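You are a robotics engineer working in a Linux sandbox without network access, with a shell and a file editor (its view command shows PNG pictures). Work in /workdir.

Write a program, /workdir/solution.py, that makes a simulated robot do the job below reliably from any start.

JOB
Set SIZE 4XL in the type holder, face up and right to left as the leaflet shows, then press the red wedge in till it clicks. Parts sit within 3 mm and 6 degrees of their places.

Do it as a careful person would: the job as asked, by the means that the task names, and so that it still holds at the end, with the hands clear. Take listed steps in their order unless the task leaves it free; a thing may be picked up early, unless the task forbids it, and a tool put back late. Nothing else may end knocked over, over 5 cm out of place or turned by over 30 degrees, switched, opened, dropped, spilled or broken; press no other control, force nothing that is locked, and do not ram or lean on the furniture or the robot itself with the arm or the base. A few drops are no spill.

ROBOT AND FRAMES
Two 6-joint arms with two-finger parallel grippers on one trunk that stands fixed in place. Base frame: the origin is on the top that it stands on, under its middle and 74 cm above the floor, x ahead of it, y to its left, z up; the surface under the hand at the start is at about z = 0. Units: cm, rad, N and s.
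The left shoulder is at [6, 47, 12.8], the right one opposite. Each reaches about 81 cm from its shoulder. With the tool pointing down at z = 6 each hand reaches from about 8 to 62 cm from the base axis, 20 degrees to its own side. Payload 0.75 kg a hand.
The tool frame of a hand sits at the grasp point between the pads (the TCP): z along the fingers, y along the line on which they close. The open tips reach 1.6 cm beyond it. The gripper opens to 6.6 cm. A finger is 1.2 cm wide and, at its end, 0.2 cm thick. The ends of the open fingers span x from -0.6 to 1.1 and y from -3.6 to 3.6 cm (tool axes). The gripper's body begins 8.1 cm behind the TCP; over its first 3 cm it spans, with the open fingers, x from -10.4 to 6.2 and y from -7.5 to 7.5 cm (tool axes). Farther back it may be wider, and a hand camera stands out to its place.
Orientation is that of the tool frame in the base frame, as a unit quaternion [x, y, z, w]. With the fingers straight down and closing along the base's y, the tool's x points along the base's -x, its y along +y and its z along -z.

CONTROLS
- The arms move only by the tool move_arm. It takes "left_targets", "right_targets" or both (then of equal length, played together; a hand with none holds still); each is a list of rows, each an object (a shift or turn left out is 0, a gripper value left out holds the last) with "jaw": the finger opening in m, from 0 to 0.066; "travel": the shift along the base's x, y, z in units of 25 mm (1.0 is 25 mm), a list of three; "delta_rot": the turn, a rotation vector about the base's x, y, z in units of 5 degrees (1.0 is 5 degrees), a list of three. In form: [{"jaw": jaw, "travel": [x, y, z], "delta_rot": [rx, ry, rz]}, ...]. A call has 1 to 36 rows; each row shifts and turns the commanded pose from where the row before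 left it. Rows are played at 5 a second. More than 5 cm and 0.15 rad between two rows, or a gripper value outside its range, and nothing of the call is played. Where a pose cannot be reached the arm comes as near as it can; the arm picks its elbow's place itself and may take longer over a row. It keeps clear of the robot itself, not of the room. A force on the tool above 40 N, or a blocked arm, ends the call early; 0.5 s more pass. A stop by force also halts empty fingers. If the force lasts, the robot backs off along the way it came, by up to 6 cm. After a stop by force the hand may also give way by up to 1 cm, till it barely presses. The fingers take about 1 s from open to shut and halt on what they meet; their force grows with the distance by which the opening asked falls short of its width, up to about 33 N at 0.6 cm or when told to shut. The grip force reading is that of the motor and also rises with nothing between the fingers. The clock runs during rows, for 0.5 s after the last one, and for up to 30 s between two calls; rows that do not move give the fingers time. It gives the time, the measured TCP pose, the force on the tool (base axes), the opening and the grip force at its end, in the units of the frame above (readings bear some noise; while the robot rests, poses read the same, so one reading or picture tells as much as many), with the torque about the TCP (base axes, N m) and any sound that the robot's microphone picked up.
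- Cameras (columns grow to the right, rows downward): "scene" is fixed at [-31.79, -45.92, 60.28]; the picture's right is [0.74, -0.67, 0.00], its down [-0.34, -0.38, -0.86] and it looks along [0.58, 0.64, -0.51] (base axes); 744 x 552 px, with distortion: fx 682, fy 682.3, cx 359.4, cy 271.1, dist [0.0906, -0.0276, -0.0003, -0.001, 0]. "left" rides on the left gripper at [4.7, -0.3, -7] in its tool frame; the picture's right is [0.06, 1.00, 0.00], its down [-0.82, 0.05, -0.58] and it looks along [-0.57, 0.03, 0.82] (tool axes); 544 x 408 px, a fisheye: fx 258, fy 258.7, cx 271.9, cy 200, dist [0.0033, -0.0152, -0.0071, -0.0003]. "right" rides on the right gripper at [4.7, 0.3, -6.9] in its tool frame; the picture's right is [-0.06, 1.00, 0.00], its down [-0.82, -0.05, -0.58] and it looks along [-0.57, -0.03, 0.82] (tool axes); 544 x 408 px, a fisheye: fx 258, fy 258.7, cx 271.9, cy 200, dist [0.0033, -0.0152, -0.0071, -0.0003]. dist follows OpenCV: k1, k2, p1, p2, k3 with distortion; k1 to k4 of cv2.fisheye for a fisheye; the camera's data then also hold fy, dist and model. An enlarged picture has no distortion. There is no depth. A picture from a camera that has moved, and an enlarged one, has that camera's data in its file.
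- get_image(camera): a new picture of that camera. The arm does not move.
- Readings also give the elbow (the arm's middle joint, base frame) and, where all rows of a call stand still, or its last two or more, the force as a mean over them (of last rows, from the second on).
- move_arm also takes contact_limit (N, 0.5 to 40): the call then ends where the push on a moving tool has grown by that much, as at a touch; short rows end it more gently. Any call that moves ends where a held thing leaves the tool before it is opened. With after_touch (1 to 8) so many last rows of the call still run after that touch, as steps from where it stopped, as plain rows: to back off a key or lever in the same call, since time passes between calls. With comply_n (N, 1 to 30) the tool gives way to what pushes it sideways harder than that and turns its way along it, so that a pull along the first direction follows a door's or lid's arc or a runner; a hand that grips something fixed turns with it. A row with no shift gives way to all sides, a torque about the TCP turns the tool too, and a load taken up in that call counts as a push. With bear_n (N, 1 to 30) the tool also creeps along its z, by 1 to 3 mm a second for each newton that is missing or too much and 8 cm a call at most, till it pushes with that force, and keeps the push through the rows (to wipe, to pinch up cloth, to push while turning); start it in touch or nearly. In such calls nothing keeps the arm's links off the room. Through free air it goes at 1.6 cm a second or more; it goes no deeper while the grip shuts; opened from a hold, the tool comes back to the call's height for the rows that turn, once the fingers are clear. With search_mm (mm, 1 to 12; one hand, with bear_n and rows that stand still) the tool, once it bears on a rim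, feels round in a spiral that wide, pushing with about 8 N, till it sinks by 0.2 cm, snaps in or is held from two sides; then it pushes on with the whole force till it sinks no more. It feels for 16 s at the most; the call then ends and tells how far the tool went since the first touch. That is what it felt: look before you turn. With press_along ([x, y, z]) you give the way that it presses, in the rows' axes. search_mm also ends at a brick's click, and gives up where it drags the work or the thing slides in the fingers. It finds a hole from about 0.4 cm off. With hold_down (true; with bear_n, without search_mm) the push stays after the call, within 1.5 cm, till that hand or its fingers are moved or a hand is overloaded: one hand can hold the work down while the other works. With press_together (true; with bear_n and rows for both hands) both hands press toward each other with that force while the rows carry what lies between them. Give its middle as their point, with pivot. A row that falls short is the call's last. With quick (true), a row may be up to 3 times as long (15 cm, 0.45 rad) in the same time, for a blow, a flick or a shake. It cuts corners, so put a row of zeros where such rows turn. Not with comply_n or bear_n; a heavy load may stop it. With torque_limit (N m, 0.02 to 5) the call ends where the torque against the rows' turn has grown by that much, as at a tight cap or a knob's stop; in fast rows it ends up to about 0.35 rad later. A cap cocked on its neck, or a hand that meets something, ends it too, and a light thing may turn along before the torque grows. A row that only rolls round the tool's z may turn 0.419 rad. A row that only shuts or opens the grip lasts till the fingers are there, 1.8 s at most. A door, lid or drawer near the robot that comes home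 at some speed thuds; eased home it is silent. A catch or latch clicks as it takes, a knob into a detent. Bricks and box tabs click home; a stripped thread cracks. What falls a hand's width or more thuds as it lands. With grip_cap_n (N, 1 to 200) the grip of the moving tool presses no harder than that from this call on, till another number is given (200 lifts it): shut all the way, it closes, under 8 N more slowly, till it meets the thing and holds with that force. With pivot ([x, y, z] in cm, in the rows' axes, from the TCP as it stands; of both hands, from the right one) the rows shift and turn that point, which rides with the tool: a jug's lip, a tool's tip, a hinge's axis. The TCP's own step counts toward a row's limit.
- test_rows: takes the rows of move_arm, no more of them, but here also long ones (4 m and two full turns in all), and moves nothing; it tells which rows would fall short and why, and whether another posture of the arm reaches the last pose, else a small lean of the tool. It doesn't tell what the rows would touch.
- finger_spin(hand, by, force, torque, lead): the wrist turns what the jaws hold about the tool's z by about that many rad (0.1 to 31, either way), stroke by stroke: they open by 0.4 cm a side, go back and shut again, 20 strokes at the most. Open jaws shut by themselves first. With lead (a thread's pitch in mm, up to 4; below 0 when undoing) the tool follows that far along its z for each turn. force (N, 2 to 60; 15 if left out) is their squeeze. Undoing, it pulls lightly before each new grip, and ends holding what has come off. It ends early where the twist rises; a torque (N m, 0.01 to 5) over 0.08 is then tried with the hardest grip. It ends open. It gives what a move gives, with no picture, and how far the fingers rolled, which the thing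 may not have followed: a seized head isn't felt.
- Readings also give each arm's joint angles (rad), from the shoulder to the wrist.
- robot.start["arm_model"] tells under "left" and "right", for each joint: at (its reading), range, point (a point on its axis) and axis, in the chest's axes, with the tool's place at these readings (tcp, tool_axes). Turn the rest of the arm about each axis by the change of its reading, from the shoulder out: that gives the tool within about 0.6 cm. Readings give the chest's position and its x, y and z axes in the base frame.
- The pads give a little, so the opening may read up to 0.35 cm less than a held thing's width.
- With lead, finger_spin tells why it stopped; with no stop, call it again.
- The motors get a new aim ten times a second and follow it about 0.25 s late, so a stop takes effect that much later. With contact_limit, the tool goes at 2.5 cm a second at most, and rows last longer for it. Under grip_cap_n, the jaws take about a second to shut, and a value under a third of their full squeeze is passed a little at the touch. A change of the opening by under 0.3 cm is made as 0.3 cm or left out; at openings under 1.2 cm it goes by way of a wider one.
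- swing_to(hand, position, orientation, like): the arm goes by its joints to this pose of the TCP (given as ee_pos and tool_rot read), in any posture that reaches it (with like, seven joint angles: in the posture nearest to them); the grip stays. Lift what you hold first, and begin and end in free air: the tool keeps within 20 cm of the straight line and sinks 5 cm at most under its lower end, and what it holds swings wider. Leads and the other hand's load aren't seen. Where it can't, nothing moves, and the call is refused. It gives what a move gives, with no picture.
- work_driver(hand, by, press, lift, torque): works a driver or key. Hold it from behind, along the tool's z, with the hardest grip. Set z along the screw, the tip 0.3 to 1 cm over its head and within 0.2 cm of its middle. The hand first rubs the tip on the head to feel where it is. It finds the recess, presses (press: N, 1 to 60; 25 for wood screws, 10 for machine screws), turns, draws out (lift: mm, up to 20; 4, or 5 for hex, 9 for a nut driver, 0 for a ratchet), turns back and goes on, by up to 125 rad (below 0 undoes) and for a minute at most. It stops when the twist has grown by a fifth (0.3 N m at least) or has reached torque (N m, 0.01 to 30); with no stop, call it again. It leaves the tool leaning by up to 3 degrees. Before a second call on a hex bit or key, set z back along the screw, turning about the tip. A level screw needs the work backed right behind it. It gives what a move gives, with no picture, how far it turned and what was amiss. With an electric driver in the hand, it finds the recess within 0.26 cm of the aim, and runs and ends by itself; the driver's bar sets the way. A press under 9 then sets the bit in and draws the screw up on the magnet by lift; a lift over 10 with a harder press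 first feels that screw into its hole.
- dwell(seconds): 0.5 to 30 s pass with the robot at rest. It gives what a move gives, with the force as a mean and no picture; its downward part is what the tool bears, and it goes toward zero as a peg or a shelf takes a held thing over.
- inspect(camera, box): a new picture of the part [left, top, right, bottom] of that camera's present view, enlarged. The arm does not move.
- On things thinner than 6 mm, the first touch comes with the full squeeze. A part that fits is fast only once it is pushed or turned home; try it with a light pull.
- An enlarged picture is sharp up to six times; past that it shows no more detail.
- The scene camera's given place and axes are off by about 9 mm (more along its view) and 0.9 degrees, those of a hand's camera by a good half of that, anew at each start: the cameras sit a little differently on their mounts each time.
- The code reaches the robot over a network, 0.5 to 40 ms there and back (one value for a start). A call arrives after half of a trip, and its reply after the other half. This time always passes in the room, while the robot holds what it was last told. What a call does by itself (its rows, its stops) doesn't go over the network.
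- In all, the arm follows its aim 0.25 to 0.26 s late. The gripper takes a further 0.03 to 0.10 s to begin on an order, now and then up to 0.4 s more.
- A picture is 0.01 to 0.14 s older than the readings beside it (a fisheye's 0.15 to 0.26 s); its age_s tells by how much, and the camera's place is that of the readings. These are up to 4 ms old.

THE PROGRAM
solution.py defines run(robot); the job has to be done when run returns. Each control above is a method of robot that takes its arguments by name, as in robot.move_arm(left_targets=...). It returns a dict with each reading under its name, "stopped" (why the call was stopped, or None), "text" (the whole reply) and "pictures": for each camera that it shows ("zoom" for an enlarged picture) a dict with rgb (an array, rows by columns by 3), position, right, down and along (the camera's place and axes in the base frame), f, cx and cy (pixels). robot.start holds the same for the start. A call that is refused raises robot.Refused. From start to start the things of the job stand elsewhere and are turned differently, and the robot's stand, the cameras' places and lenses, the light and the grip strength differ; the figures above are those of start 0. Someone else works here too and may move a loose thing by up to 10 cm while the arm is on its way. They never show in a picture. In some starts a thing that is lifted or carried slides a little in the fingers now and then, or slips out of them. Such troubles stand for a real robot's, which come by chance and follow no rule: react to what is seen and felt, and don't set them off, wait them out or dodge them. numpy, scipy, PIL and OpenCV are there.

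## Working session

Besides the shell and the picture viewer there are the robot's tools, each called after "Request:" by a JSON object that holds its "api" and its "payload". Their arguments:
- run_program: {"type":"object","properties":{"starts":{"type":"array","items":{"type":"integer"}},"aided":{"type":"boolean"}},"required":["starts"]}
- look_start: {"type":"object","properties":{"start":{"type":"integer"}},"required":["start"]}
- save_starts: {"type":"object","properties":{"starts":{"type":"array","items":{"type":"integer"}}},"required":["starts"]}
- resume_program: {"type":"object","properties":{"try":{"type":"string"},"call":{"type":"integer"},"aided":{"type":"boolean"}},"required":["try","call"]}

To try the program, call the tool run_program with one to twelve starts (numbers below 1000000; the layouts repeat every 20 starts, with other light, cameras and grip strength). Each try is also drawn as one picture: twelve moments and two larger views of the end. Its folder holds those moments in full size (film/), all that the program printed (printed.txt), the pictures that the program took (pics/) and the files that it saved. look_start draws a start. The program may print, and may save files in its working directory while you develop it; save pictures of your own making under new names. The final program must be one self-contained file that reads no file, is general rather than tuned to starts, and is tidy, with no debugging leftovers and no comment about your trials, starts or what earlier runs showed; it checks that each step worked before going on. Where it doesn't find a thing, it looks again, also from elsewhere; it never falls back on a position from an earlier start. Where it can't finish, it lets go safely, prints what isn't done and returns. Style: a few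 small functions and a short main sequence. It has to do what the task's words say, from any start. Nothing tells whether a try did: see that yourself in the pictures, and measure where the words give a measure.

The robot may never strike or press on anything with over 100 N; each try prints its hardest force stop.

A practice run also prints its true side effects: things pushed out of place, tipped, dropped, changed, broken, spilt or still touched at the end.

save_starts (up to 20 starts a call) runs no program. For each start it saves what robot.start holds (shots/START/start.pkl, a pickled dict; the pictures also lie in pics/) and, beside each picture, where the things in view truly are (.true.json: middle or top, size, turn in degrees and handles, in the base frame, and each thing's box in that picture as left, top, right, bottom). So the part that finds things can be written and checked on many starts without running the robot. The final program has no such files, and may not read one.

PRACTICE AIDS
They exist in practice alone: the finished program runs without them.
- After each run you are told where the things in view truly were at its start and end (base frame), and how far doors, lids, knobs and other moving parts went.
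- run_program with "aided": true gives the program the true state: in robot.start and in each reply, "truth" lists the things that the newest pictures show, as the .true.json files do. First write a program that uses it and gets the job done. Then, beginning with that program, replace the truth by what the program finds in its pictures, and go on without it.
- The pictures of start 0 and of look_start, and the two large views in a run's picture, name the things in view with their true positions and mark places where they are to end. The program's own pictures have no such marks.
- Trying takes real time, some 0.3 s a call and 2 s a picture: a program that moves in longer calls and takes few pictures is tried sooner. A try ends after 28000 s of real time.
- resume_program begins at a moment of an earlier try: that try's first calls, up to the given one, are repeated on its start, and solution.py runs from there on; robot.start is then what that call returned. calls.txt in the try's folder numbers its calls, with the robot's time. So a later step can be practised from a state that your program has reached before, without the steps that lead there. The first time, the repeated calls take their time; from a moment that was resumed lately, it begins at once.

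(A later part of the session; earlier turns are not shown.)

```bash
cd /workdir && cat src/00*.py 2>/dev/null; cat src/30_view.py src/40_parts.py
```

```text
# ---------------------------------------------------------------- pictures

Match = collections.namedtuple("Match", "frame share merit")    # share: of the edges that agree with the picture


class View:
    """An enlarged picture with its camera, and a mask of what is hidden in it."""

    def __init__(self, picture, correction):
        self.rgb, self.f = picture["rgb"], picture["f"]
        self.centre = np.array([picture["cx"], picture["cy"]])
        self.camera = correction @ camera_pose(picture)
        self.eye = self.camera[:3, 3]
        self.logs = cv2.GaussianBlur(np.log(self.rgb.astype(np.float32) + 20), (0, 0), 0.8)
        self.shown = np.ones(self.rgb.shape[:2], np.float32)

    def pixels(self, points):
        local = (points - self.eye) @ self.camera[:3, :3]
        return local[..., :2] / np.maximum(local[..., 2:], 0.5) * self.f + self.centre

    def hide(self, corners):
        """Mask what a convex body covers."""
        hull = cv2.convexHull(self.pixels(corners).astype(np.int32))
        cv2.fillConvexPoly(self.shown, hull, 0)
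        cv2.polylines(self.shown, [hull], True, 0, 7)

    def shows(self, points):
        return sample(self.shown, self.pixels(points)[None])[0] > 0.99


def sample(image, pixels):
    return cv2.remap(image, pixels.astype(np.float32), None, cv2.INTER_LINEAR)


def along_lines(lines, gap):
    """Points on straight edges, each with its edge's direction, as an n x 2 x 3 array."""
    edges = []
    for start, end in np.array(lines, float):
        count = max(3, int(np.linalg.norm(end - start) / gap))
        edges += [(start + share * (end - start), unit(end - start)) for share in np.linspace(0, 1, count + 2)[1:-1]]
    return np.array(edges)


def cross_sections(view, frame, edges, span):
    """For each edge point: its pixel, its normal, the contrast along that normal and whether it shows."""
    points = carry(frame, edges[:, 0])
    pixels = view.pixels(points)
    tangents = unit(view.pixels(carry(frame, edges[:, 0] + 0.01 * edges[:, 1])) - pixels)
    normals = tangents[:, ::-1] * [1, -1]
    line = pixels[:, None] + normals[:, None] * np.arange(-span - 1, span + 2)[:, None]
    colours = sum(sample(view.logs, line + tangents[:, None] * aside) for aside in (-3, -1.5, 0, 1.5, 3)) / 5
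    contrast = np.linalg.norm(colours[:, 2:] - colours[:, :-2], axis=2)
    usable = sample(view.shown, line) > 0.99
    return pixels, normals, contrast * (usable[:, 2:] & usable[:, :-2]), usable[:, span + 1]


def nearest_edges(view, frame, edges, span):
    """The picture's edge next to each edge point: its pixel, its normal and a weight."""
    pixels, normals, contrast, shown = cross_sections(view, frame, edges, span + 1)
    before, here, after = contrast[:, :-2], contrast[:, 1:-1], contrast[:, 2:]
    peaks = here * (here >= before) * (here >= after) * (before * after > 0)
    steps = np.arange(-span, span + 1)
    best = np.argmax(np.minimum(peaks, 0.25) * np.exp(-(steps / span) ** 2), axis=1)
    low, peak, high = (values[np.arange(len(best)), best] for values in (before, peaks, after))
    distance = steps[best] + np.clip(0.5 * (low - high) / np.minimum(low - 2 * peak + high, -1e-6), -0.5, 0.5)
    return pixels + normals * distance[:, None], normals, np.clip((peak - 0.03) / 0.12, 0, 1) * shown, shown


def fit(view, frame, edges, doubt, spans=(8, 6, 4, 3, 2)):
    """Refine a pose so that its edges lie on the picture's.

    doubt is how far the pose may be off, along and about its own axes.
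    """
    change, stiffness = np.zeros(6), np.diag(4 / np.square(doubt))
    for span in spans:
        found, normals, weights, shown = nearest_edges(view, frame @ pose(change[:3], change[3:]), edges, span)

        def misses(trial):
            points = carry(frame @ pose(trial[:3], trial[3:]), edges[:, 0])
            return ((view.pixels(points) - found) * normals).sum(axis=1)

        for _ in range(3):
            miss = misses(change)
            slopes = np.array([(misses(change + 1e-4 * step) - miss) / 1e-4 for step in np.eye(6)])
            weighted = slopes * weights / (1 + (miss / (0.3 * span)) ** 2)
            change = change - np.linalg.solve(weighted @ slopes.T + stiffness, weighted @ miss + stiffness @ change)
    agree, count = weights @ (np.abs(misses(change)) < 1.2), max(shown.sum(), len(edges) / 4)
    return Match(frame @ pose(change[:3], change[3:]), agree / count, agree - count / 2)


def slide(view, frame, edges, reach):
    """Shift a pose across the view, by up to reach, to where its edges meet most contrast."""
    pixel = np.median((carry(frame, edges[:, 0]) - view.eye) @ view.camera[:3, 2]) / view.f
    steps = int(np.clip(reach / pixel / 2, 0, 60))
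    _, normals, contrast, _ = cross_sections(view, frame, edges, 3 * steps + 1)
    contrast = cv2.dilate(np.minimum(contrast, 0.2), np.ones((1, 3)))
    shifts = 2 * (np.mgrid[-steps:steps + 1, -steps:steps + 1]).reshape(2, -1).T
    scores = contrast[np.arange(len(edges)), np.rint(shifts @ normals.T).astype(int) + 3 * steps + 1].mean(axis=1)
    return pose(view.camera[:3, :2] @ shifts[np.argmax(scores)] * pixel) @ frame, scores.max()


def register(view, guesses, outline, doubt, reach):
    """The best fit from several poses that are up to reach off. outline gives the edges seen from an eye."""
    def edges(frame):
        return outline(carry(inverse(frame), view.eye))

    slid = sorted((slide(view, guess, edges(guess), reach) for guess in guesses), key=lambda result: -result[1])
    return max((fit(view, frame, edges(frame), doubt) for frame, _ in slid[:6]), key=lambda match: match.share)


def in_depth(view, frame, point, reach, step):
    """Copies of a pose, moved by up to reach along the line of sight to one of its points."""
    sight, count = unit(carry(frame, point) - view.eye), int(reach / step)
    return [pose(sight * step * index) @ frame for index in range(-count, count + 1)]


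# ---------------------------------------------------------------- the fingers

TIP = 1.6    # from the TCP to the fingertips


def finger_corners(side, width, length):
    """Corners of the last part of a finger in the tool frame: four at the tip, four farther back."""
    inner = width / 2 - 0.01
    tip = np.array([(0.5, inner, TIP), (-0.5, inner, TIP), (0.5, inner + 0.155, TIP), (-0.5, inner + 0.155, TIP)])
    flare = np.array([(0.194, 0.092, -1), (-0.335, 0.092, -1), (0.194, 0.459, -1), (-0.335, 0.459, -1)])
    return np.r_[tip, tip + length * flare] * [1, side, 1]


def calibrate(hand):
    """Find from the fingertips where the hand's camera really sits."""
    hand.jaw(4)
    hand.mount = np.eye(4)
    view = hand.picture(carry(hand.tool, (0, 0, TIP)), 3.2)
    view.shown[:] = 1
    view.logs = np.minimum(view.logs, np.percentile(view.logs, 3, axis=(0, 1)).astype(np.float32) + 0.7)
    fingers = [finger_corners(side, hand.width, 1.5) for side in (1, -1)]
    edges = along_lines([finger[pair] for finger in fingers for pair in ([0, 1], [0, 2], [1, 5], [2, 6])], 0.08)
    match = register(view, in_depth(view, hand.tool, (0, 0, TIP), 2.5, 0.15), lambda eye: edges,
                     [1, 1, 1, .005, .005, .005], 1.5)
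    hand.mount = inverse(match.frame) @ hand.tool
    return match.share


# ---------------------------------------------------------------- the parts and the holder

ROW = ["S", "I", "Z", "E", "blank", "4", "X", "L", "wedge"]    # from the holder's right end
WIDTH = {"S": 1.22, "I": 0.8, "Z": 1.18, "E": 1.11, "blank": 0.94, "4": 1.31, "X": 1.37, "L": 1.1,
         "wedge": 1.8, "T": 1.43, "M": 1.6}
DEPTH, FACE, STROKE = 1.8, 2.3, 0.118
SHOULDER = {name: 2.08 for name in WIDTH} | {"blank": 2.0, "wedge": 2.35}
GLYPHS = {    # middle lines of the strokes, as (y, x)
    "S": [[(.37, .42), (.27, .54), (.02, .61), (-.22, .55), (-.32, .42), (-.28, .23), (-.15, .07), (.22, -.06),
           (.37, -.3), (.29, -.5), (0, -.57), (-.29, -.52), (-.39, -.37)]],
    "I": [[(0, -.575), (0, .575)]],
    "Z": [[(-.365, .58), (.365, .58), (-.365, -.58), (.365, -.58)]],
    "E": [[(.33, .58), (-.335, .58), (-.335, -.58), (.33, -.58)], [(-.335, .02), (.225, .02)]],
    "4": [[(.215, -.575), (.215, .575), (-.415, -.255), (.435, -.255)]],
    "X": [[(-.46, -.575), (.46, .575)], [(-.46, .575), (.46, -.575)]],
    "L": [[(-.315, .58), (-.315, -.58), (.345, -.58)]],
    "T": [[(-.485, .575), (.485, .575)], [(0, .575), (0, -.58)]],
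    "M": [[(-.57, -.58), (-.57, .58), (0, -.24), (.57, .58), (.57, -.58)]],
}
EITHER_WAY = ("I", "Z", "X", "blank", "wedge")    # the same after half a turn
RESTS = [np.eye(4), turned(x=90), turned(x=-90), turned(y=90), turned(y=-90), turned(x=180)]
FLOOR, RIM, SLOT_END = 4.6, 5.4, 5.61
KNOB = 4.05    # height of the wedge


def seat(name):
    """A part's place in the holder's frame; the row is spread evenly over the slot."""
    gap = (2 * SLOT_END - sum(WIDTH[part] for part in ROW)) / (len(ROW) + 1)
    before = sum(WIDTH[part] + gap for part in ROW[:ROW.index(name)])
    return pose((0, before + gap + WIDTH[name] / 2 - SLOT_END, FLOOR))


def box(low, high):
    return np.array(list(itertools.product(*zip(low, high))), float)


def corners(name):
    """Corners of a box round a part."""
    height = {"blank": SHOULDER["blank"], "wedge": KNOB}.get(name, FACE)
    return box((-DEPTH / 2, -WIDTH[name] / 2, 0), (DEPTH / 2, WIDTH[name] / 2, height))


def half_height(name, frame):
    """Half the height of a part's body as it stands or lies."""
    return np.abs(frame[2, :3]) @ (DEPTH, WIDTH[name], SHOULDER[name]) / 2


def middle(name):
    return np.array([0, 0, SHOULDER[name] / 2])


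def twins(name, frame):
    """The other poses in which a part's body fills the same space, but which are not the same to the job."""
    turns = [turned(z=180)] * (name not in EITHER_WAY) + [turned(z=90)] * (name == "wedge")
    if name in GLYPHS and tilt(frame) > 30:
        turns += [turned(x=180), turned(y=180)]
    return [frame @ pose(middle(name)) @ turn @ pose(-middle(name)) for turn in turns]


def circle(radius, height):
    angles = np.linspace(0, 2 * np.pi, 25)
    return np.c_[radius * np.cos(angles), radius * np.sin(angles), np.full(25, height)]


@functools.cache
def glyph_picture(name):
    """A type's face at 200 pixels a cm, with x down the rows and y along the columns."""
    picture = np.zeros((400, 400), np.uint8)
    for stroke in GLYPHS[name]:
        cv2.polylines(picture, [np.rint(np.array(stroke) * 200 + 200).astype(np.int32)], False, 1, int(STROKE * 400))
    return picture


@functools.cache
def glyph_edges(name):
    edges = []
    for contour in cv2.findContours(glyph_picture(name), cv2.RETR_LIST, cv2.CHAIN_APPROX_NONE)[0]:
        points = np.c_[(contour[:, 0, ::-1] - 200) / 200, np.full(len(contour), FACE)]
        edges.append(np.stack([points, unit(np.roll(points, -6, 0) - np.roll(points, 6, 0))], axis=1)[::16])
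    return np.concatenate(edges)


def behind(eye, points, low, high):
    """Which points a box hides from an eye."""
    with np.errstate(divide="ignore"):
        near, far = np.sort([(low - eye) / (points - eye), (high - eye) / (points - eye)], axis=0)
    return (near.max(axis=1) < np.minimum(far.min(axis=1), 0.99)) & (far.min(axis=1) > 0)


def part_outline(name, eye):
    """The edges of a part that show from an eye in its frame."""
    half, top = WIDTH[name] / 2, SHOULDER[name]
    right = [(0.79, 0), (half, 0.6), (half, top)] if name == "wedge" else [(half, 0), (half, top)]
    section = np.array([(0, y, z) for y, z in right] + [(0, -y, z) for y, z in right[::-1]])
    following = np.roll(section, -1, axis=0)
    facing = (unit(np.cross(following - section, (1, 0, 0))) * unit(eye - section)).sum(axis=1)
    ends, lines = np.array([(DEPTH / 2, 0, 0), (-DEPTH / 2, 0, 0)]), []
    sight = unit(eye - (0, 0, FACE))
    face_shows = name in GLYPHS and sight[2] > 0.2
    for index, (start, end) in enumerate(zip(section, following)):
        candidates = [(start + ends, facing[index], facing[index - 1])]
        candidates += [([start + side, end + side], facing[index], unit(side) @ unit(eye - side)) for side in ends]
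        for line, first, second in candidates:
            under_glyph = face_shows and line[0][2] == line[1][2] == top and min(first, second) < -0.12
            if max(first, second) > 0.05 and not under_glyph:
                lines.append(line)
    if name in GLYPHS and abs(sight[2]) <= 0.2:    # the raised letter, seen edge on
        across = np.array([0.6, 0, 0] if abs(sight[1]) > abs(sight[0]) else [0, half - 0.25, 0])
        outermost = (0, 0, FACE) - np.sign(sight[2]) * np.sign(sight) * (across == 0) * (0.6, half - 0.3, 0)
        lines.append([outermost - across, outermost + across])
    edges = along_lines(lines, 0.12)
    if face_shows:
        edges = np.r_[edges, glyph_edges(name)]
    if name == "wedge":
        edges = edges[~behind(eye, edges[:, 0], (-.72, -.72, 2.85), (.72, .72, KNOB))]
        rings = circle(0.62, KNOB), circle(0.77, KNOB - 0.15)
        edges = np.r_[edges, along_lines([ring[k:k + 2] for ring in rings for k in range(24)], 1)[::3]]
    return edges


def holder_outline(eye):
    """The edges of the holder that show from an eye in its frame; those across it are sampled more densely."""
    def lengthwise(x, start, end, z):
        return [((side * x, start, z), (side * x, end, z)) for side in (1, -1)]

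    def across(y, start, end, z):
        return [((side * start, y, z), (side * end, y, z)) for side in (1, -1)]

    edges = np.r_[
        along_lines(lengthwise(1.728, -6.5, 6.5, RIM) + lengthwise(1.022, -6.5, 5.6, RIM)
                    + lengthwise(0.942, 5.75, 6.55, RIM + .02) + lengthwise(3.44, -7, 7, .82)
                    + lengthwise(1.19, 7.7, 9.7, .54) + lengthwise(1.19, -9.7, -7.7, .54), 0.25),
        along_lines(across(-6.6, 0, 1.6, RIM) + across(6.6, 0, 1.6, RIM) + across(-5.69, 0, .9, RIM)
                    + across(5.696, 0, .9, RIM + .02) + across(7.52, 1.5, 3.1, .82) + across(-7.52, 1.5, 3.1, .82)
                    + across(9.77, 0, 1.1, .54) + across(-9.77, 0, 1.1, .54), 0.1)]
    return edges[~behind(eye, edges[:, 0], (-1.65, -6.55, 3.6), (1.65, 6.55, RIM - .05))]
```

```bash
cd /workdir && cat src/45_spot.py src/50_plan.py
```

```text
# ---------------------------------------------------------------- spotting things in a picture

Blob = collections.namedtuple("Blob", "frame length breadth filled")    # x runs along its length
LOOSE = (1, 1, 1, .06, .06, .1)    # how far a thing may be off a rough pose


class TopView:
    """A picture redrawn on a level plane, as greenness, warmth and brightness relative to the table."""
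    SCALE = 20    # pixels a cm

    def __init__(self, view, height):
        self.view = view
        sight = view.camera[:3, :3] @ unit(np.r_[np.array(view.shown.shape[::-1]) / 2 - view.centre, view.f])
        distance = (height - view.eye[2]) / min(sight[2], -0.2)
        half = int(min(distance * 400 / view.f, 18) * self.SCALE)
        self.origin = view.eye + sight * distance - np.array([half, half, 0]) / self.SCALE
        pixels = view.pixels(self.place(np.dstack(np.mgrid[:2 * half, :2 * half][::-1])))
        red, green, blue = cv2.split(cv2.GaussianBlur(view.logs, (0, 0), 0.3 * view.f / distance / self.SCALE))
        tints = np.dstack([green - (red + blue) / 2, red - blue, (red + green + blue) / 3])
        table = tints[(tints[..., 0] > 0.1) & (tints[..., 1] < 0.45)]
        tints -= np.median(table, axis=0) if len(table) > 5000 else (0.15, 0.1, 4.6)
        self.green, self.warm, self.bright = cv2.split(sample(tints, pixels))
        self.shown = sample(view.shown, pixels) > 0.99

    def place(self, pixels):
        return self.origin + np.insert(np.array(pixels, float), 2, 0, axis=-1) / self.SCALE

    def mask(self, colour):
        if colour == "stroke":
            disc = cv2.getStructuringElement(cv2.MORPH_ELLIPSE, (13, 13))
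            return (cv2.morphologyEx(self.bright, cv2.MORPH_TOPHAT, disc) > 0.4) & (self.green > -0.25)
        return {"table": (np.abs(self.green) < 0.075) & (np.abs(self.warm) < 0.3),
                "grey": (self.green < -0.08) & (self.green > -0.24) & (self.warm < 0.22) & (self.bright > -0.35),
                "red": (self.green < -0.3) & (self.warm > 0.3),
                "brass": (self.green > -0.03) & (self.warm > 0.55)}[colour]

    def blobs(self, colour):
        mask = cv2.morphologyEx((self.mask(colour) & self.shown).astype(np.uint8), cv2.MORPH_OPEN, np.ones((3, 3)))
        if colour in ("stroke", "red"):
            mask = cv2.morphologyEx(mask, cv2.MORPH_CLOSE, np.ones((3, 3) if colour == "stroke" else (25, 25)))
        for contour in cv2.findContours(mask, cv2.RETR_LIST, cv2.CHAIN_APPROX_NONE)[0]:
            centre, size, angle = cv2.minAreaRect(contour)
            if min(size) > 1 and cv2.contourArea(contour, True) < 0:
                yield Blob(pose(self.place(centre)) @ turned(z=angle + 90 * (size[1] > size[0])),
                           (max(size) + 1) / self.SCALE, (min(size) + 1) / self.SCALE,
                           cv2.contourArea(contour) / np.prod(size))


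def colour_of(name):
    return {"blank": "grey", "wedge": "red"}.get(name, "brass")


def match_glyphs(view, faces):
    """For each letter, the best score and the part's pose among rough poses of a face's middle."""
    grid = np.dstack([*(np.mgrid[:40, :40] - 19.5) / 16, np.zeros((40, 40))])
    sharpness = view.f / np.linalg.norm(faces[0][:3, 3] - view.eye) / 16
    yellow = cv2.GaussianBlur(view.rgb @ np.float32([0.5, 0.5, -0.3]), (0, 0), 0.4 * sharpness)
    patches = sample(yellow, view.pixels(np.concatenate([carry(face, grid) for face in faces])))
    for name in GLYPHS:
        margin = int(16 - 8 * WIDTH[name])
        template = cv2.resize(glyph_picture(name).astype(np.float32), (32, 32), interpolation=cv2.INTER_AREA)
        template = cv2.GaussianBlur(template, (3, 3), 0.6)[2:-2, margin:-margin]
        scores = cv2.matchTemplate(patches[:, margin:-margin], template, cv2.TM_CCOEFF_NORMED)
        scores[np.arange(len(scores)) % 40 > 12] = 0
        _, score, _, (column, row) = cv2.minMaxLoc(scores)
        yield score, name, faces[row // 40] @ pose(((row % 40 - 6) / 16, (column - 4) / 16, -FACE))


def spot_letters(top):
    """Name and rough pose of each standing letter."""
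    for blob in top.blobs("stroke"):
        if 1.0 < blob.length < 2.2:
            step = 0.07 * np.linalg.norm(blob.frame[:3, 3] - top.view.eye)
            faces = [face @ turned(z=yaw) for face in in_depth(top.view, blob.frame, (0, 0, 0), 2.5 * step, step)
                     for yaw in range(0, 360, 8)]
            score, name, frame = max(match_glyphs(top.view, faces), key=lambda result: result[0])
            if score > 0.8:
                yield name, frame


def spot_blocks(top, colour, letters):
    """Patches of a colour that have a part's size and don't belong to a standing letter."""
    faces = [top.view.pixels(carry(frame, middle(name))) for name, frame in letters]
    for blob in top.blobs(colour):
        cm = top.view.f / np.linalg.norm(blob.frame[:3, 3] - top.view.eye)
        taken = any(np.linalg.norm(face - top.view.pixels(blob.frame[:3, 3])) < 1.3 * cm for face in faces)
        shaped = blob.filled > 0.7 or colour == "red"
        if 1.3 < blob.length < 4.2 and 0.55 < blob.breadth < 3.2 and shaped and not taken:
            yield blob


def oddness(colour, blob):
    """How unlike a part's upper side a patch is."""
    sides = {"grey": [(1.85, 1), (2, 1.8)], "red": [(2.3, 2)], "brass": [(2.1, 1.8), (2.1, 1.2)]}[colour]
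    return min(np.hypot(blob.length - length, blob.breadth - breadth) for length, breadth in sides) \
        + (0 if colour == "red" else 3 * (1 - blob.filled))


def fit_part(view, name, guesses, reach, doubt=LOOSE):
    return register(view, guesses, functools.partial(part_outline, name), doubt, reach)


def refit_part(view, name, frame, reach, doubt=LOOSE):
    """The match of a part that is up to reach off a pose, and may be the other way round."""
    match = fit_part(view, name, in_depth(view, frame, middle(name), reach, 0.35), reach, doubt)
    others = [fit_part(view, name, [twin], 0.1, doubt) for twin in twins(name, match.frame)]
    return max([match] + others, key=lambda option: option.merit)


def fit_block(view, name, blob):
    """The best match of a part, standing or toppled, to a patch of its colour."""
    matches = []
    for rest in RESTS:
        lying = pose((0, 0, -half_height(name, rest))) @ rest @ pose(-middle(name))
        guesses = [top @ turned(z=yaw) @ lying for top in in_depth(view, blob.frame, (0, 0, 0), 2.4, 0.8)
                   for yaw in range(0, 360, 10 if name == "wedge" else 90)]
        matches.append(fit_part(view, name, guesses, 0.9 if name == "wedge" else 0.4, (1, 1, 1, .15, .15, .15)))
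        if name not in GLYPHS and matches[0].share > {"blank": 0.85, "wedge": 0.65}[name]:
            break
    return max(matches, key=lambda match: match.share + 0.05 * (match is matches[0]))


def recognise(view, name, height):
    """The pose of a part in a close picture, or None."""
    top = TopView(view, height)
    letters = list(spot_letters(top))
    frames = [frame for letter, frame in letters if letter == name]
    frames = frames or [fit_block(view, name, blob).frame for blob in spot_blocks(top, colour_of(name), letters)]
    matches = [refit_part(view, name, frame, 0.75) for frame in frames]
    best = max(matches, key=lambda match: match.share, default=None)
    return best.frame if best and best.share > 0.62 else None


def spot_holder(top):
    """Matches of the holder, found by the red patch at its left end."""
    for blob in top.blobs("red"):
        if 1.4 < blob.length < 3 and 0.5 < blob.breadth < 1.5:
            guesses = [patch @ turned(z=yaw + side) @ pose((0, -6.14, -RIM)) for side in (0, 180) for yaw in (-4, 0, 4)
                       for patch in in_depth(top.view, pose(-3 * unit(blob.frame[:3, 3] - top.view.eye)) @ blob.frame,
                                             (0, 0, 0), 2.4, 0.8)]
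            yield register(top.view, guesses, holder_outline, LOOSE, 0.5)

# ---------------------------------------------------------------- the bench: looking and getting about

BODY = np.array([(x, side * y, z) for side in (1, -1) for x, y, z in (
    (3, 7.5, -8.1), (-3, 7.5, -8.1), (6.2, 3, -8.1), (-6, 3, -8.5), (-10.4, 3, -9.5), (-10.4, 0, -9.5), (5.7, 0, -7))])
FINGERS = np.concatenate([finger_corners(side, 2.7, length)[4:] for side in (1, -1) for length in (4, 6)])
CRUISE = 14.5    # a height of the TCP at which a held part passes over everything
CELLS = [(26, 5), (25, -15), (42, -17), (42, -34), (25, -34), (9, -30), (9, -15), (12, 0),
         (42, 0), (42, 17), (25, 20), (42, 34), (25, 34), (9, 30), (9, 16)]
Lead = collections.namedtuple("Lead", "kind point oddness")


def cruising(tool):
    return raised(tool, max(0, CRUISE - tool[2, 3]))


def reaches(hand, tool, spare=1):
    return all(hand.arm.posture(hand.as_read(frame), spare) is not None for frame in (cruising(tool), tool))


class Bench:
    """The two hands and what they have seen of the table."""
    CORNER = np.array([-15, -60])    # of the map, whose cells are 1 cm wide

    def __init__(self, robot):
        self.hands = [Hand(robot, "right"), Hand(robot, "left")]
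        self.holder = None
        self.row = {}       # the parts that are set, with their poses in the holder's frame
        self.leads = []
        self.bare = np.zeros((80, 120), np.uint8)
        self.gaps = np.zeros((80, 120))    # how far the table is bare round each cell

    def cells(self, points):
        return tuple(np.clip(np.rint(points[..., :2] - self.CORNER).astype(int), 0, (79, 119)).T)

    def room(self, tool, at_holder=False):
        """How far the gripper keeps off the table, the things on it and the robot."""
        points = carry(tool, BODY if at_holder else np.r_[BODY, FINGERS])
        x, y, z = points.T
        margins = [z - np.where(self.gaps[self.cells(points)] > 1.5, 1.2, 3.8),
                   np.hypot(x + 0.4 * np.maximum(z - 9, 0), y) - np.where(z < 12, 6, 4.5),    # the mast
                   np.maximum(np.hypot(x - 6, np.abs(y) - 47) - 8, z - 18)]                   # the shoulders
        if self.holder is not None:
            local = carry(inverse(self.holder), points)
            margins += [(np.abs(local) - (2, 6.9, 7.3)).max(axis=1),
                        np.maximum(14 + 0.6 * z - local[:, 0], z - 28)]                       # the leaflet
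        return np.min(margins)

    def park(self, hand):
        spot = pose((22, 33 * hand.sign, 24)) @ DOWN
        if np.linalg.norm(offset(hand.tool, spot)[:3]) > 4:
            hand.move(cruising(hand.tool))
            hand.move(pose((max(0, 16 - hand.tool[0, 3]), 3 * hand.sign, 0)) @ hand.tool)
            hand.move(spot)

    def travel(self, hand, tool):
        """Go up, across and down to a pose, in front of the mast and with the other hand out of the way."""
        self.park(next(other for other in self.hands if other is not hand))
        start, end = cruising(hand.tool), cruising(tool)
        if np.linalg.norm(offset(start, end) / [5, 5, 50, .4, .4, .4]) > 1:
            ahead = [pose((max(0, 16 - frame[0, 3]), 0, 0)) @ frame for frame in (start, end)]
            for stop in [start, *ahead, end]:
                far = np.linalg.norm(offset(hand.tool, stop) / [1, 1, 1, .1, .1, .1]) > 2
                if far and hand.arm.posture(hand.as_read(stop), 0) is not None:
                    hand.move(stop)
        hand.move(tool)

    def viewpoint(self, hand, point, distance):
        """The handiest tool pose from which the camera looks down on a point, or None."""
        options = []
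        for lean, yaw in itertools.product((0, 15, -15, 28), range(-180, 180, 30)):
            sight = pose(point) @ turned(z=yaw) @ turned(y=-lean) @ DOWN @ turned(y=-12)
            tool = sight @ pose((0, 0, -distance)) @ turned(y=12) @ pose(-hand.lens[:3, 3])
            if self.room(tool) > 1 and reaches(hand, tool):
                roll = hand.arm.posture(hand.as_read(tool))[5]
                options.append((abs(lean) / 5 + abs(roll - hand.joints[5]), tool))
        return min(options, key=lambda option: option[0])[1] if options else None

    def look(self, point, distance, radius, hand=None):
        """Take a picture of a point from above, with the given or the nearer hand. Returns hand and view."""
        for hand in [hand] if hand else sorted(self.hands, key=lambda hand: -hand.sign * point[1]):
            tool = self.viewpoint(hand, point, distance)
            if tool is not None:
                self.travel(hand, tool)
                return hand, hand.picture(point, radius)
        return None, None

    def survey(self, cell, hand=None):
        """Look over a stretch of the table and note what it shows. Returns the new leads."""
        hand, view = self.look((cell[0], cell[1], 2), 30, 13.5, hand)
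        if view is None:
            return []
        top = TopView(view, 2.3)
        if self.holder is None:
            match = max(spot_holder(top), key=lambda match: match.share, default=None)
            self.holder = hand.level(match.frame) if match and match.share > 0.7 else None
        self.chart(view)
        letters = list(spot_letters(top))
        leads = [Lead(name, carry(frame, (0, 0, FACE)), 0) for name, frame in letters]
        leads += [Lead(colour, blob.frame[:3, 3], 0.1 + oddness(colour, blob))
                  for colour in ("grey", "red", "brass") for blob in spot_blocks(top, colour, letters)]
        self.leads += leads
        return leads

    def chart(self, view):
        """Note where a picture shows bare table."""
        ground = TopView(view, 0)
        grid = np.dstack(np.mgrid[:80, :120]) + self.CORNER
        pixels = (grid - ground.origin[:2]) * ground.SCALE
        shown, bare = (sample(cv2.blur(mask.astype(np.float32), (20, 20)), pixels)
                       for mask in (ground.shown, ground.mask("table")))
        self.bare[shown > 0.99] = bare[shown > 0.99] > 0.7
        self.gaps = cv2.distanceTransform(self.bare, cv2.DIST_L2, 5)

    def printed(self, lead):
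        """Whether a lead lies on the label or the leaflet, is the holder's own, or is off the bench."""
        x, y, _ = carry(inverse(self.holder), lead.point)
        on_label = lead.kind in GLYPHS and lead.point[2] < 1.5 and abs(x - 10.5) < 4 and abs(y) < 8
        return on_label or x > 19 or abs(lead.point[1]) > 44

    def find(self, name):
        """Follow up the leads to a part, then search the table anew. Returns the hand that sees it and its pose."""
        known = [lead.point for lead in self.leads if lead.kind == name] or [(25, 0, 0)]
        cells = sorted(CELLS, key=lambda cell: np.hypot(*np.subtract(cell, known[-1][:2])))
        rounds = itertools.chain([self.leads[::-1]], map(self.survey, [known[-1]] + cells + cells[::-1]))
        for count, leads in enumerate(rounds):
            tried = []
            for lead in sorted(leads, key=lambda lead: lead.oddness):
                fresh = all(np.linalg.norm((lead.point - point)[:2]) > 3 for point in tried)
                likely = lead.kind in (name, colour_of(name)) and lead.oddness < (1.2 if count <= len(cells) else 3)
                if likely and fresh and not self.printed(lead) and len(tried) < 4:
                    tried.append(lead.point)
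                    hand, part = self.examine(name, lead.point)
                    if part is not None:
                        return hand, part
        raise Trouble("it is nowhere to be seen")

    def examine(self, name, point, hand=None):
        """Look closely for a part round a point. Returns the hand that looked and the part's pose or None."""
        point = np.array([point[0], point[1], 6.7 if self.over_holder(point) else 2.3])
        hand, view = self.look(point, 18, 6, hand)
        part = view and recognise(view, name, point[2])
        if part is not None:
            self.note(name, part)
        return hand, part

    def over_holder(self, point):
        return (np.abs(carry(inverse(self.holder), point)[:2]) < (2, 6.9)).all()

    def note(self, name, part):
        self.leads = [lead for lead in self.leads if lead.kind != name] + [Lead(name, carry(part, middle(name)), -1)]


# ---------------------------------------------------------------- choosing grips

Grip = collections.namedtuple("Grip", "hand held steps effort")    # held: the part's pose in the tool frame
BITE = 0.7    # how far the fingertips reach down a part's sides


def holds(name, part):
    """The ways to hold a part as it stands or lies, each with the tool's lean and a measure of awkwardness."""
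    for across, angle, flip in itertools.product((0, 90), range(-180, 180, 10), (1, -1)):
        turn = turned(z=across) @ turned(x=angle) @ turned(z=90 * flip) @ DOWN
        lean = tilt(part @ turn @ DOWN)
        if abs((part @ turn)[2, 1]) > 0.5 or lean > (36 if tilt(part) < 30 else 57):
            continue
        if tilt(part) < 30:    # the fingers must not overhang the side that will meet the row
            flare = np.tan(np.radians(angle) + np.arctan(0.194 if flip > 0 else 0.335))
            overhang = 0.5 / np.cos(np.radians(angle)) + BITE * flare - WIDTH[name] / 2
            free = across or name == ROW[0]
            tip = (0, 0 if free else np.clip(overhang, 0, WIDTH[name] / 2), SHOULDER[name] - BITE)
        else:
            half = half_height(name, part)
            tip = middle(name) + part[2, :3] * max(half - BITE, 0.25 + 0.5 * np.sin(np.radians(lean)) - half)
        yield inverse(pose(tip) @ turn @ pose((0, 0, -TIP))), lean / 30 + 0.2 * ((part @ turn)[2, 0] > 0.1) + across / 300


def rests(name, held):
    """The ways in which a held part can be put on the table, most upright first, as poses over the origin."""
    for rest in RESTS:
        part = pose((0, 0, half_height(name, rest))) @ rest @ pose(-middle(name))
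        if carry(part @ inverse(held), BODY)[:, 2].min() > 1.2:
            yield part


def steps_left(bench, hand, name, held, spare=1):
    """0 if a part can be set from this hold, else how many times at least it has to be put down."""
    tool = inverse(held)
    lean = np.degrees(np.arctan2(tool[1, 2], -tool[2, 2]))    # toward the row's start
    seated = bench.holder @ seat(name) @ tool
    slack = 12 * (1 - spare)
    if abs(tool[0, 1]) > 0.95 and -31 - slack < lean < (31 if name == ROW[0] else 21) + slack:
        if bench.room(seated, at_holder=True) > -slack / 10 and reaches(hand, seated, spare):
            return 0
    return 1 + min((round(tilt(part) / 90) for part in rests(name, held)), default=3)


def grips(bench, name, part, hands, spare=1):
    """The ways to hold a part, best first, whether or not they can be reached where it is."""
    options = []
    for hand, (held, effort) in itertools.product(hands, holds(name, part)):
        steps = steps_left(bench, hand, name, held, spare)
        inward = held[0, 1] * seat(name)[1, 3] < 0    # the camera would not be over the slot's nearer end
        options.append(Grip(hand, held, steps, effort + inward * (0.5 if name == "wedge" else 0.15)))
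    return sorted(options, key=lambda grip: (grip.steps, grip.effort))


def choose_grip(bench, name, part, hands):
    def cost(grip):
        return 5 * grip.steps + grip.effort + 12 * max(0, -bench.room(part @ inverse(grip.held), in_slot))

    in_slot = bench.over_holder(part[:3, 3])
    for grip in sorted(grips(bench, name, part, hands), key=cost):
        if reaches(grip.hand, part @ inverse(grip.held)):
            return grip
    raise Trouble("it is out of reach")


def choose_rest(bench, hand, name, steps):
    """A pose on bare table for the held part, from which it can be taken in a better grip."""
    spots = [np.array([x, y, 0]) for x in range(6, 46, 2) for y in range(-38, 40, 2)]
    spots = [spot for spot in spots if bench.gaps[bench.cells(spot)] > 4]
    spots.sort(key=lambda spot: np.linalg.norm(spot[:2] - hand.tool[:2, 3]) - 4 * min(bench.gaps[bench.cells(spot)], 8))
    fallback = None
    for spare in (1.8, 1.1):
        for rest in rests(name, hand.held):
            better = [grip for grip in grips(bench, name, rest, bench.hands, spare) if grip.steps < steps][:12]
            for spot, yaw in itertools.product(spots, range(0, 360, 20)):
                part = pose(spot) @ turned(z=yaw) @ rest
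                ways = [(grip.hand, part @ inverse(grip.held)) for grip in better]
                tool = part @ inverse(hand.held)
                if fallback is None and bench.room(tool) > 0 and reaches(hand, tool):
                    fallback = part
                if any(reaches(other, way, spare) and bench.room(way) > 0 for other, way in ways) \
                        and bench.room(tool) > 0 and reaches(hand, tool):
                    return part
    if fallback is None:
        raise Trouble("there is no room to put it down")
    return fallback
```

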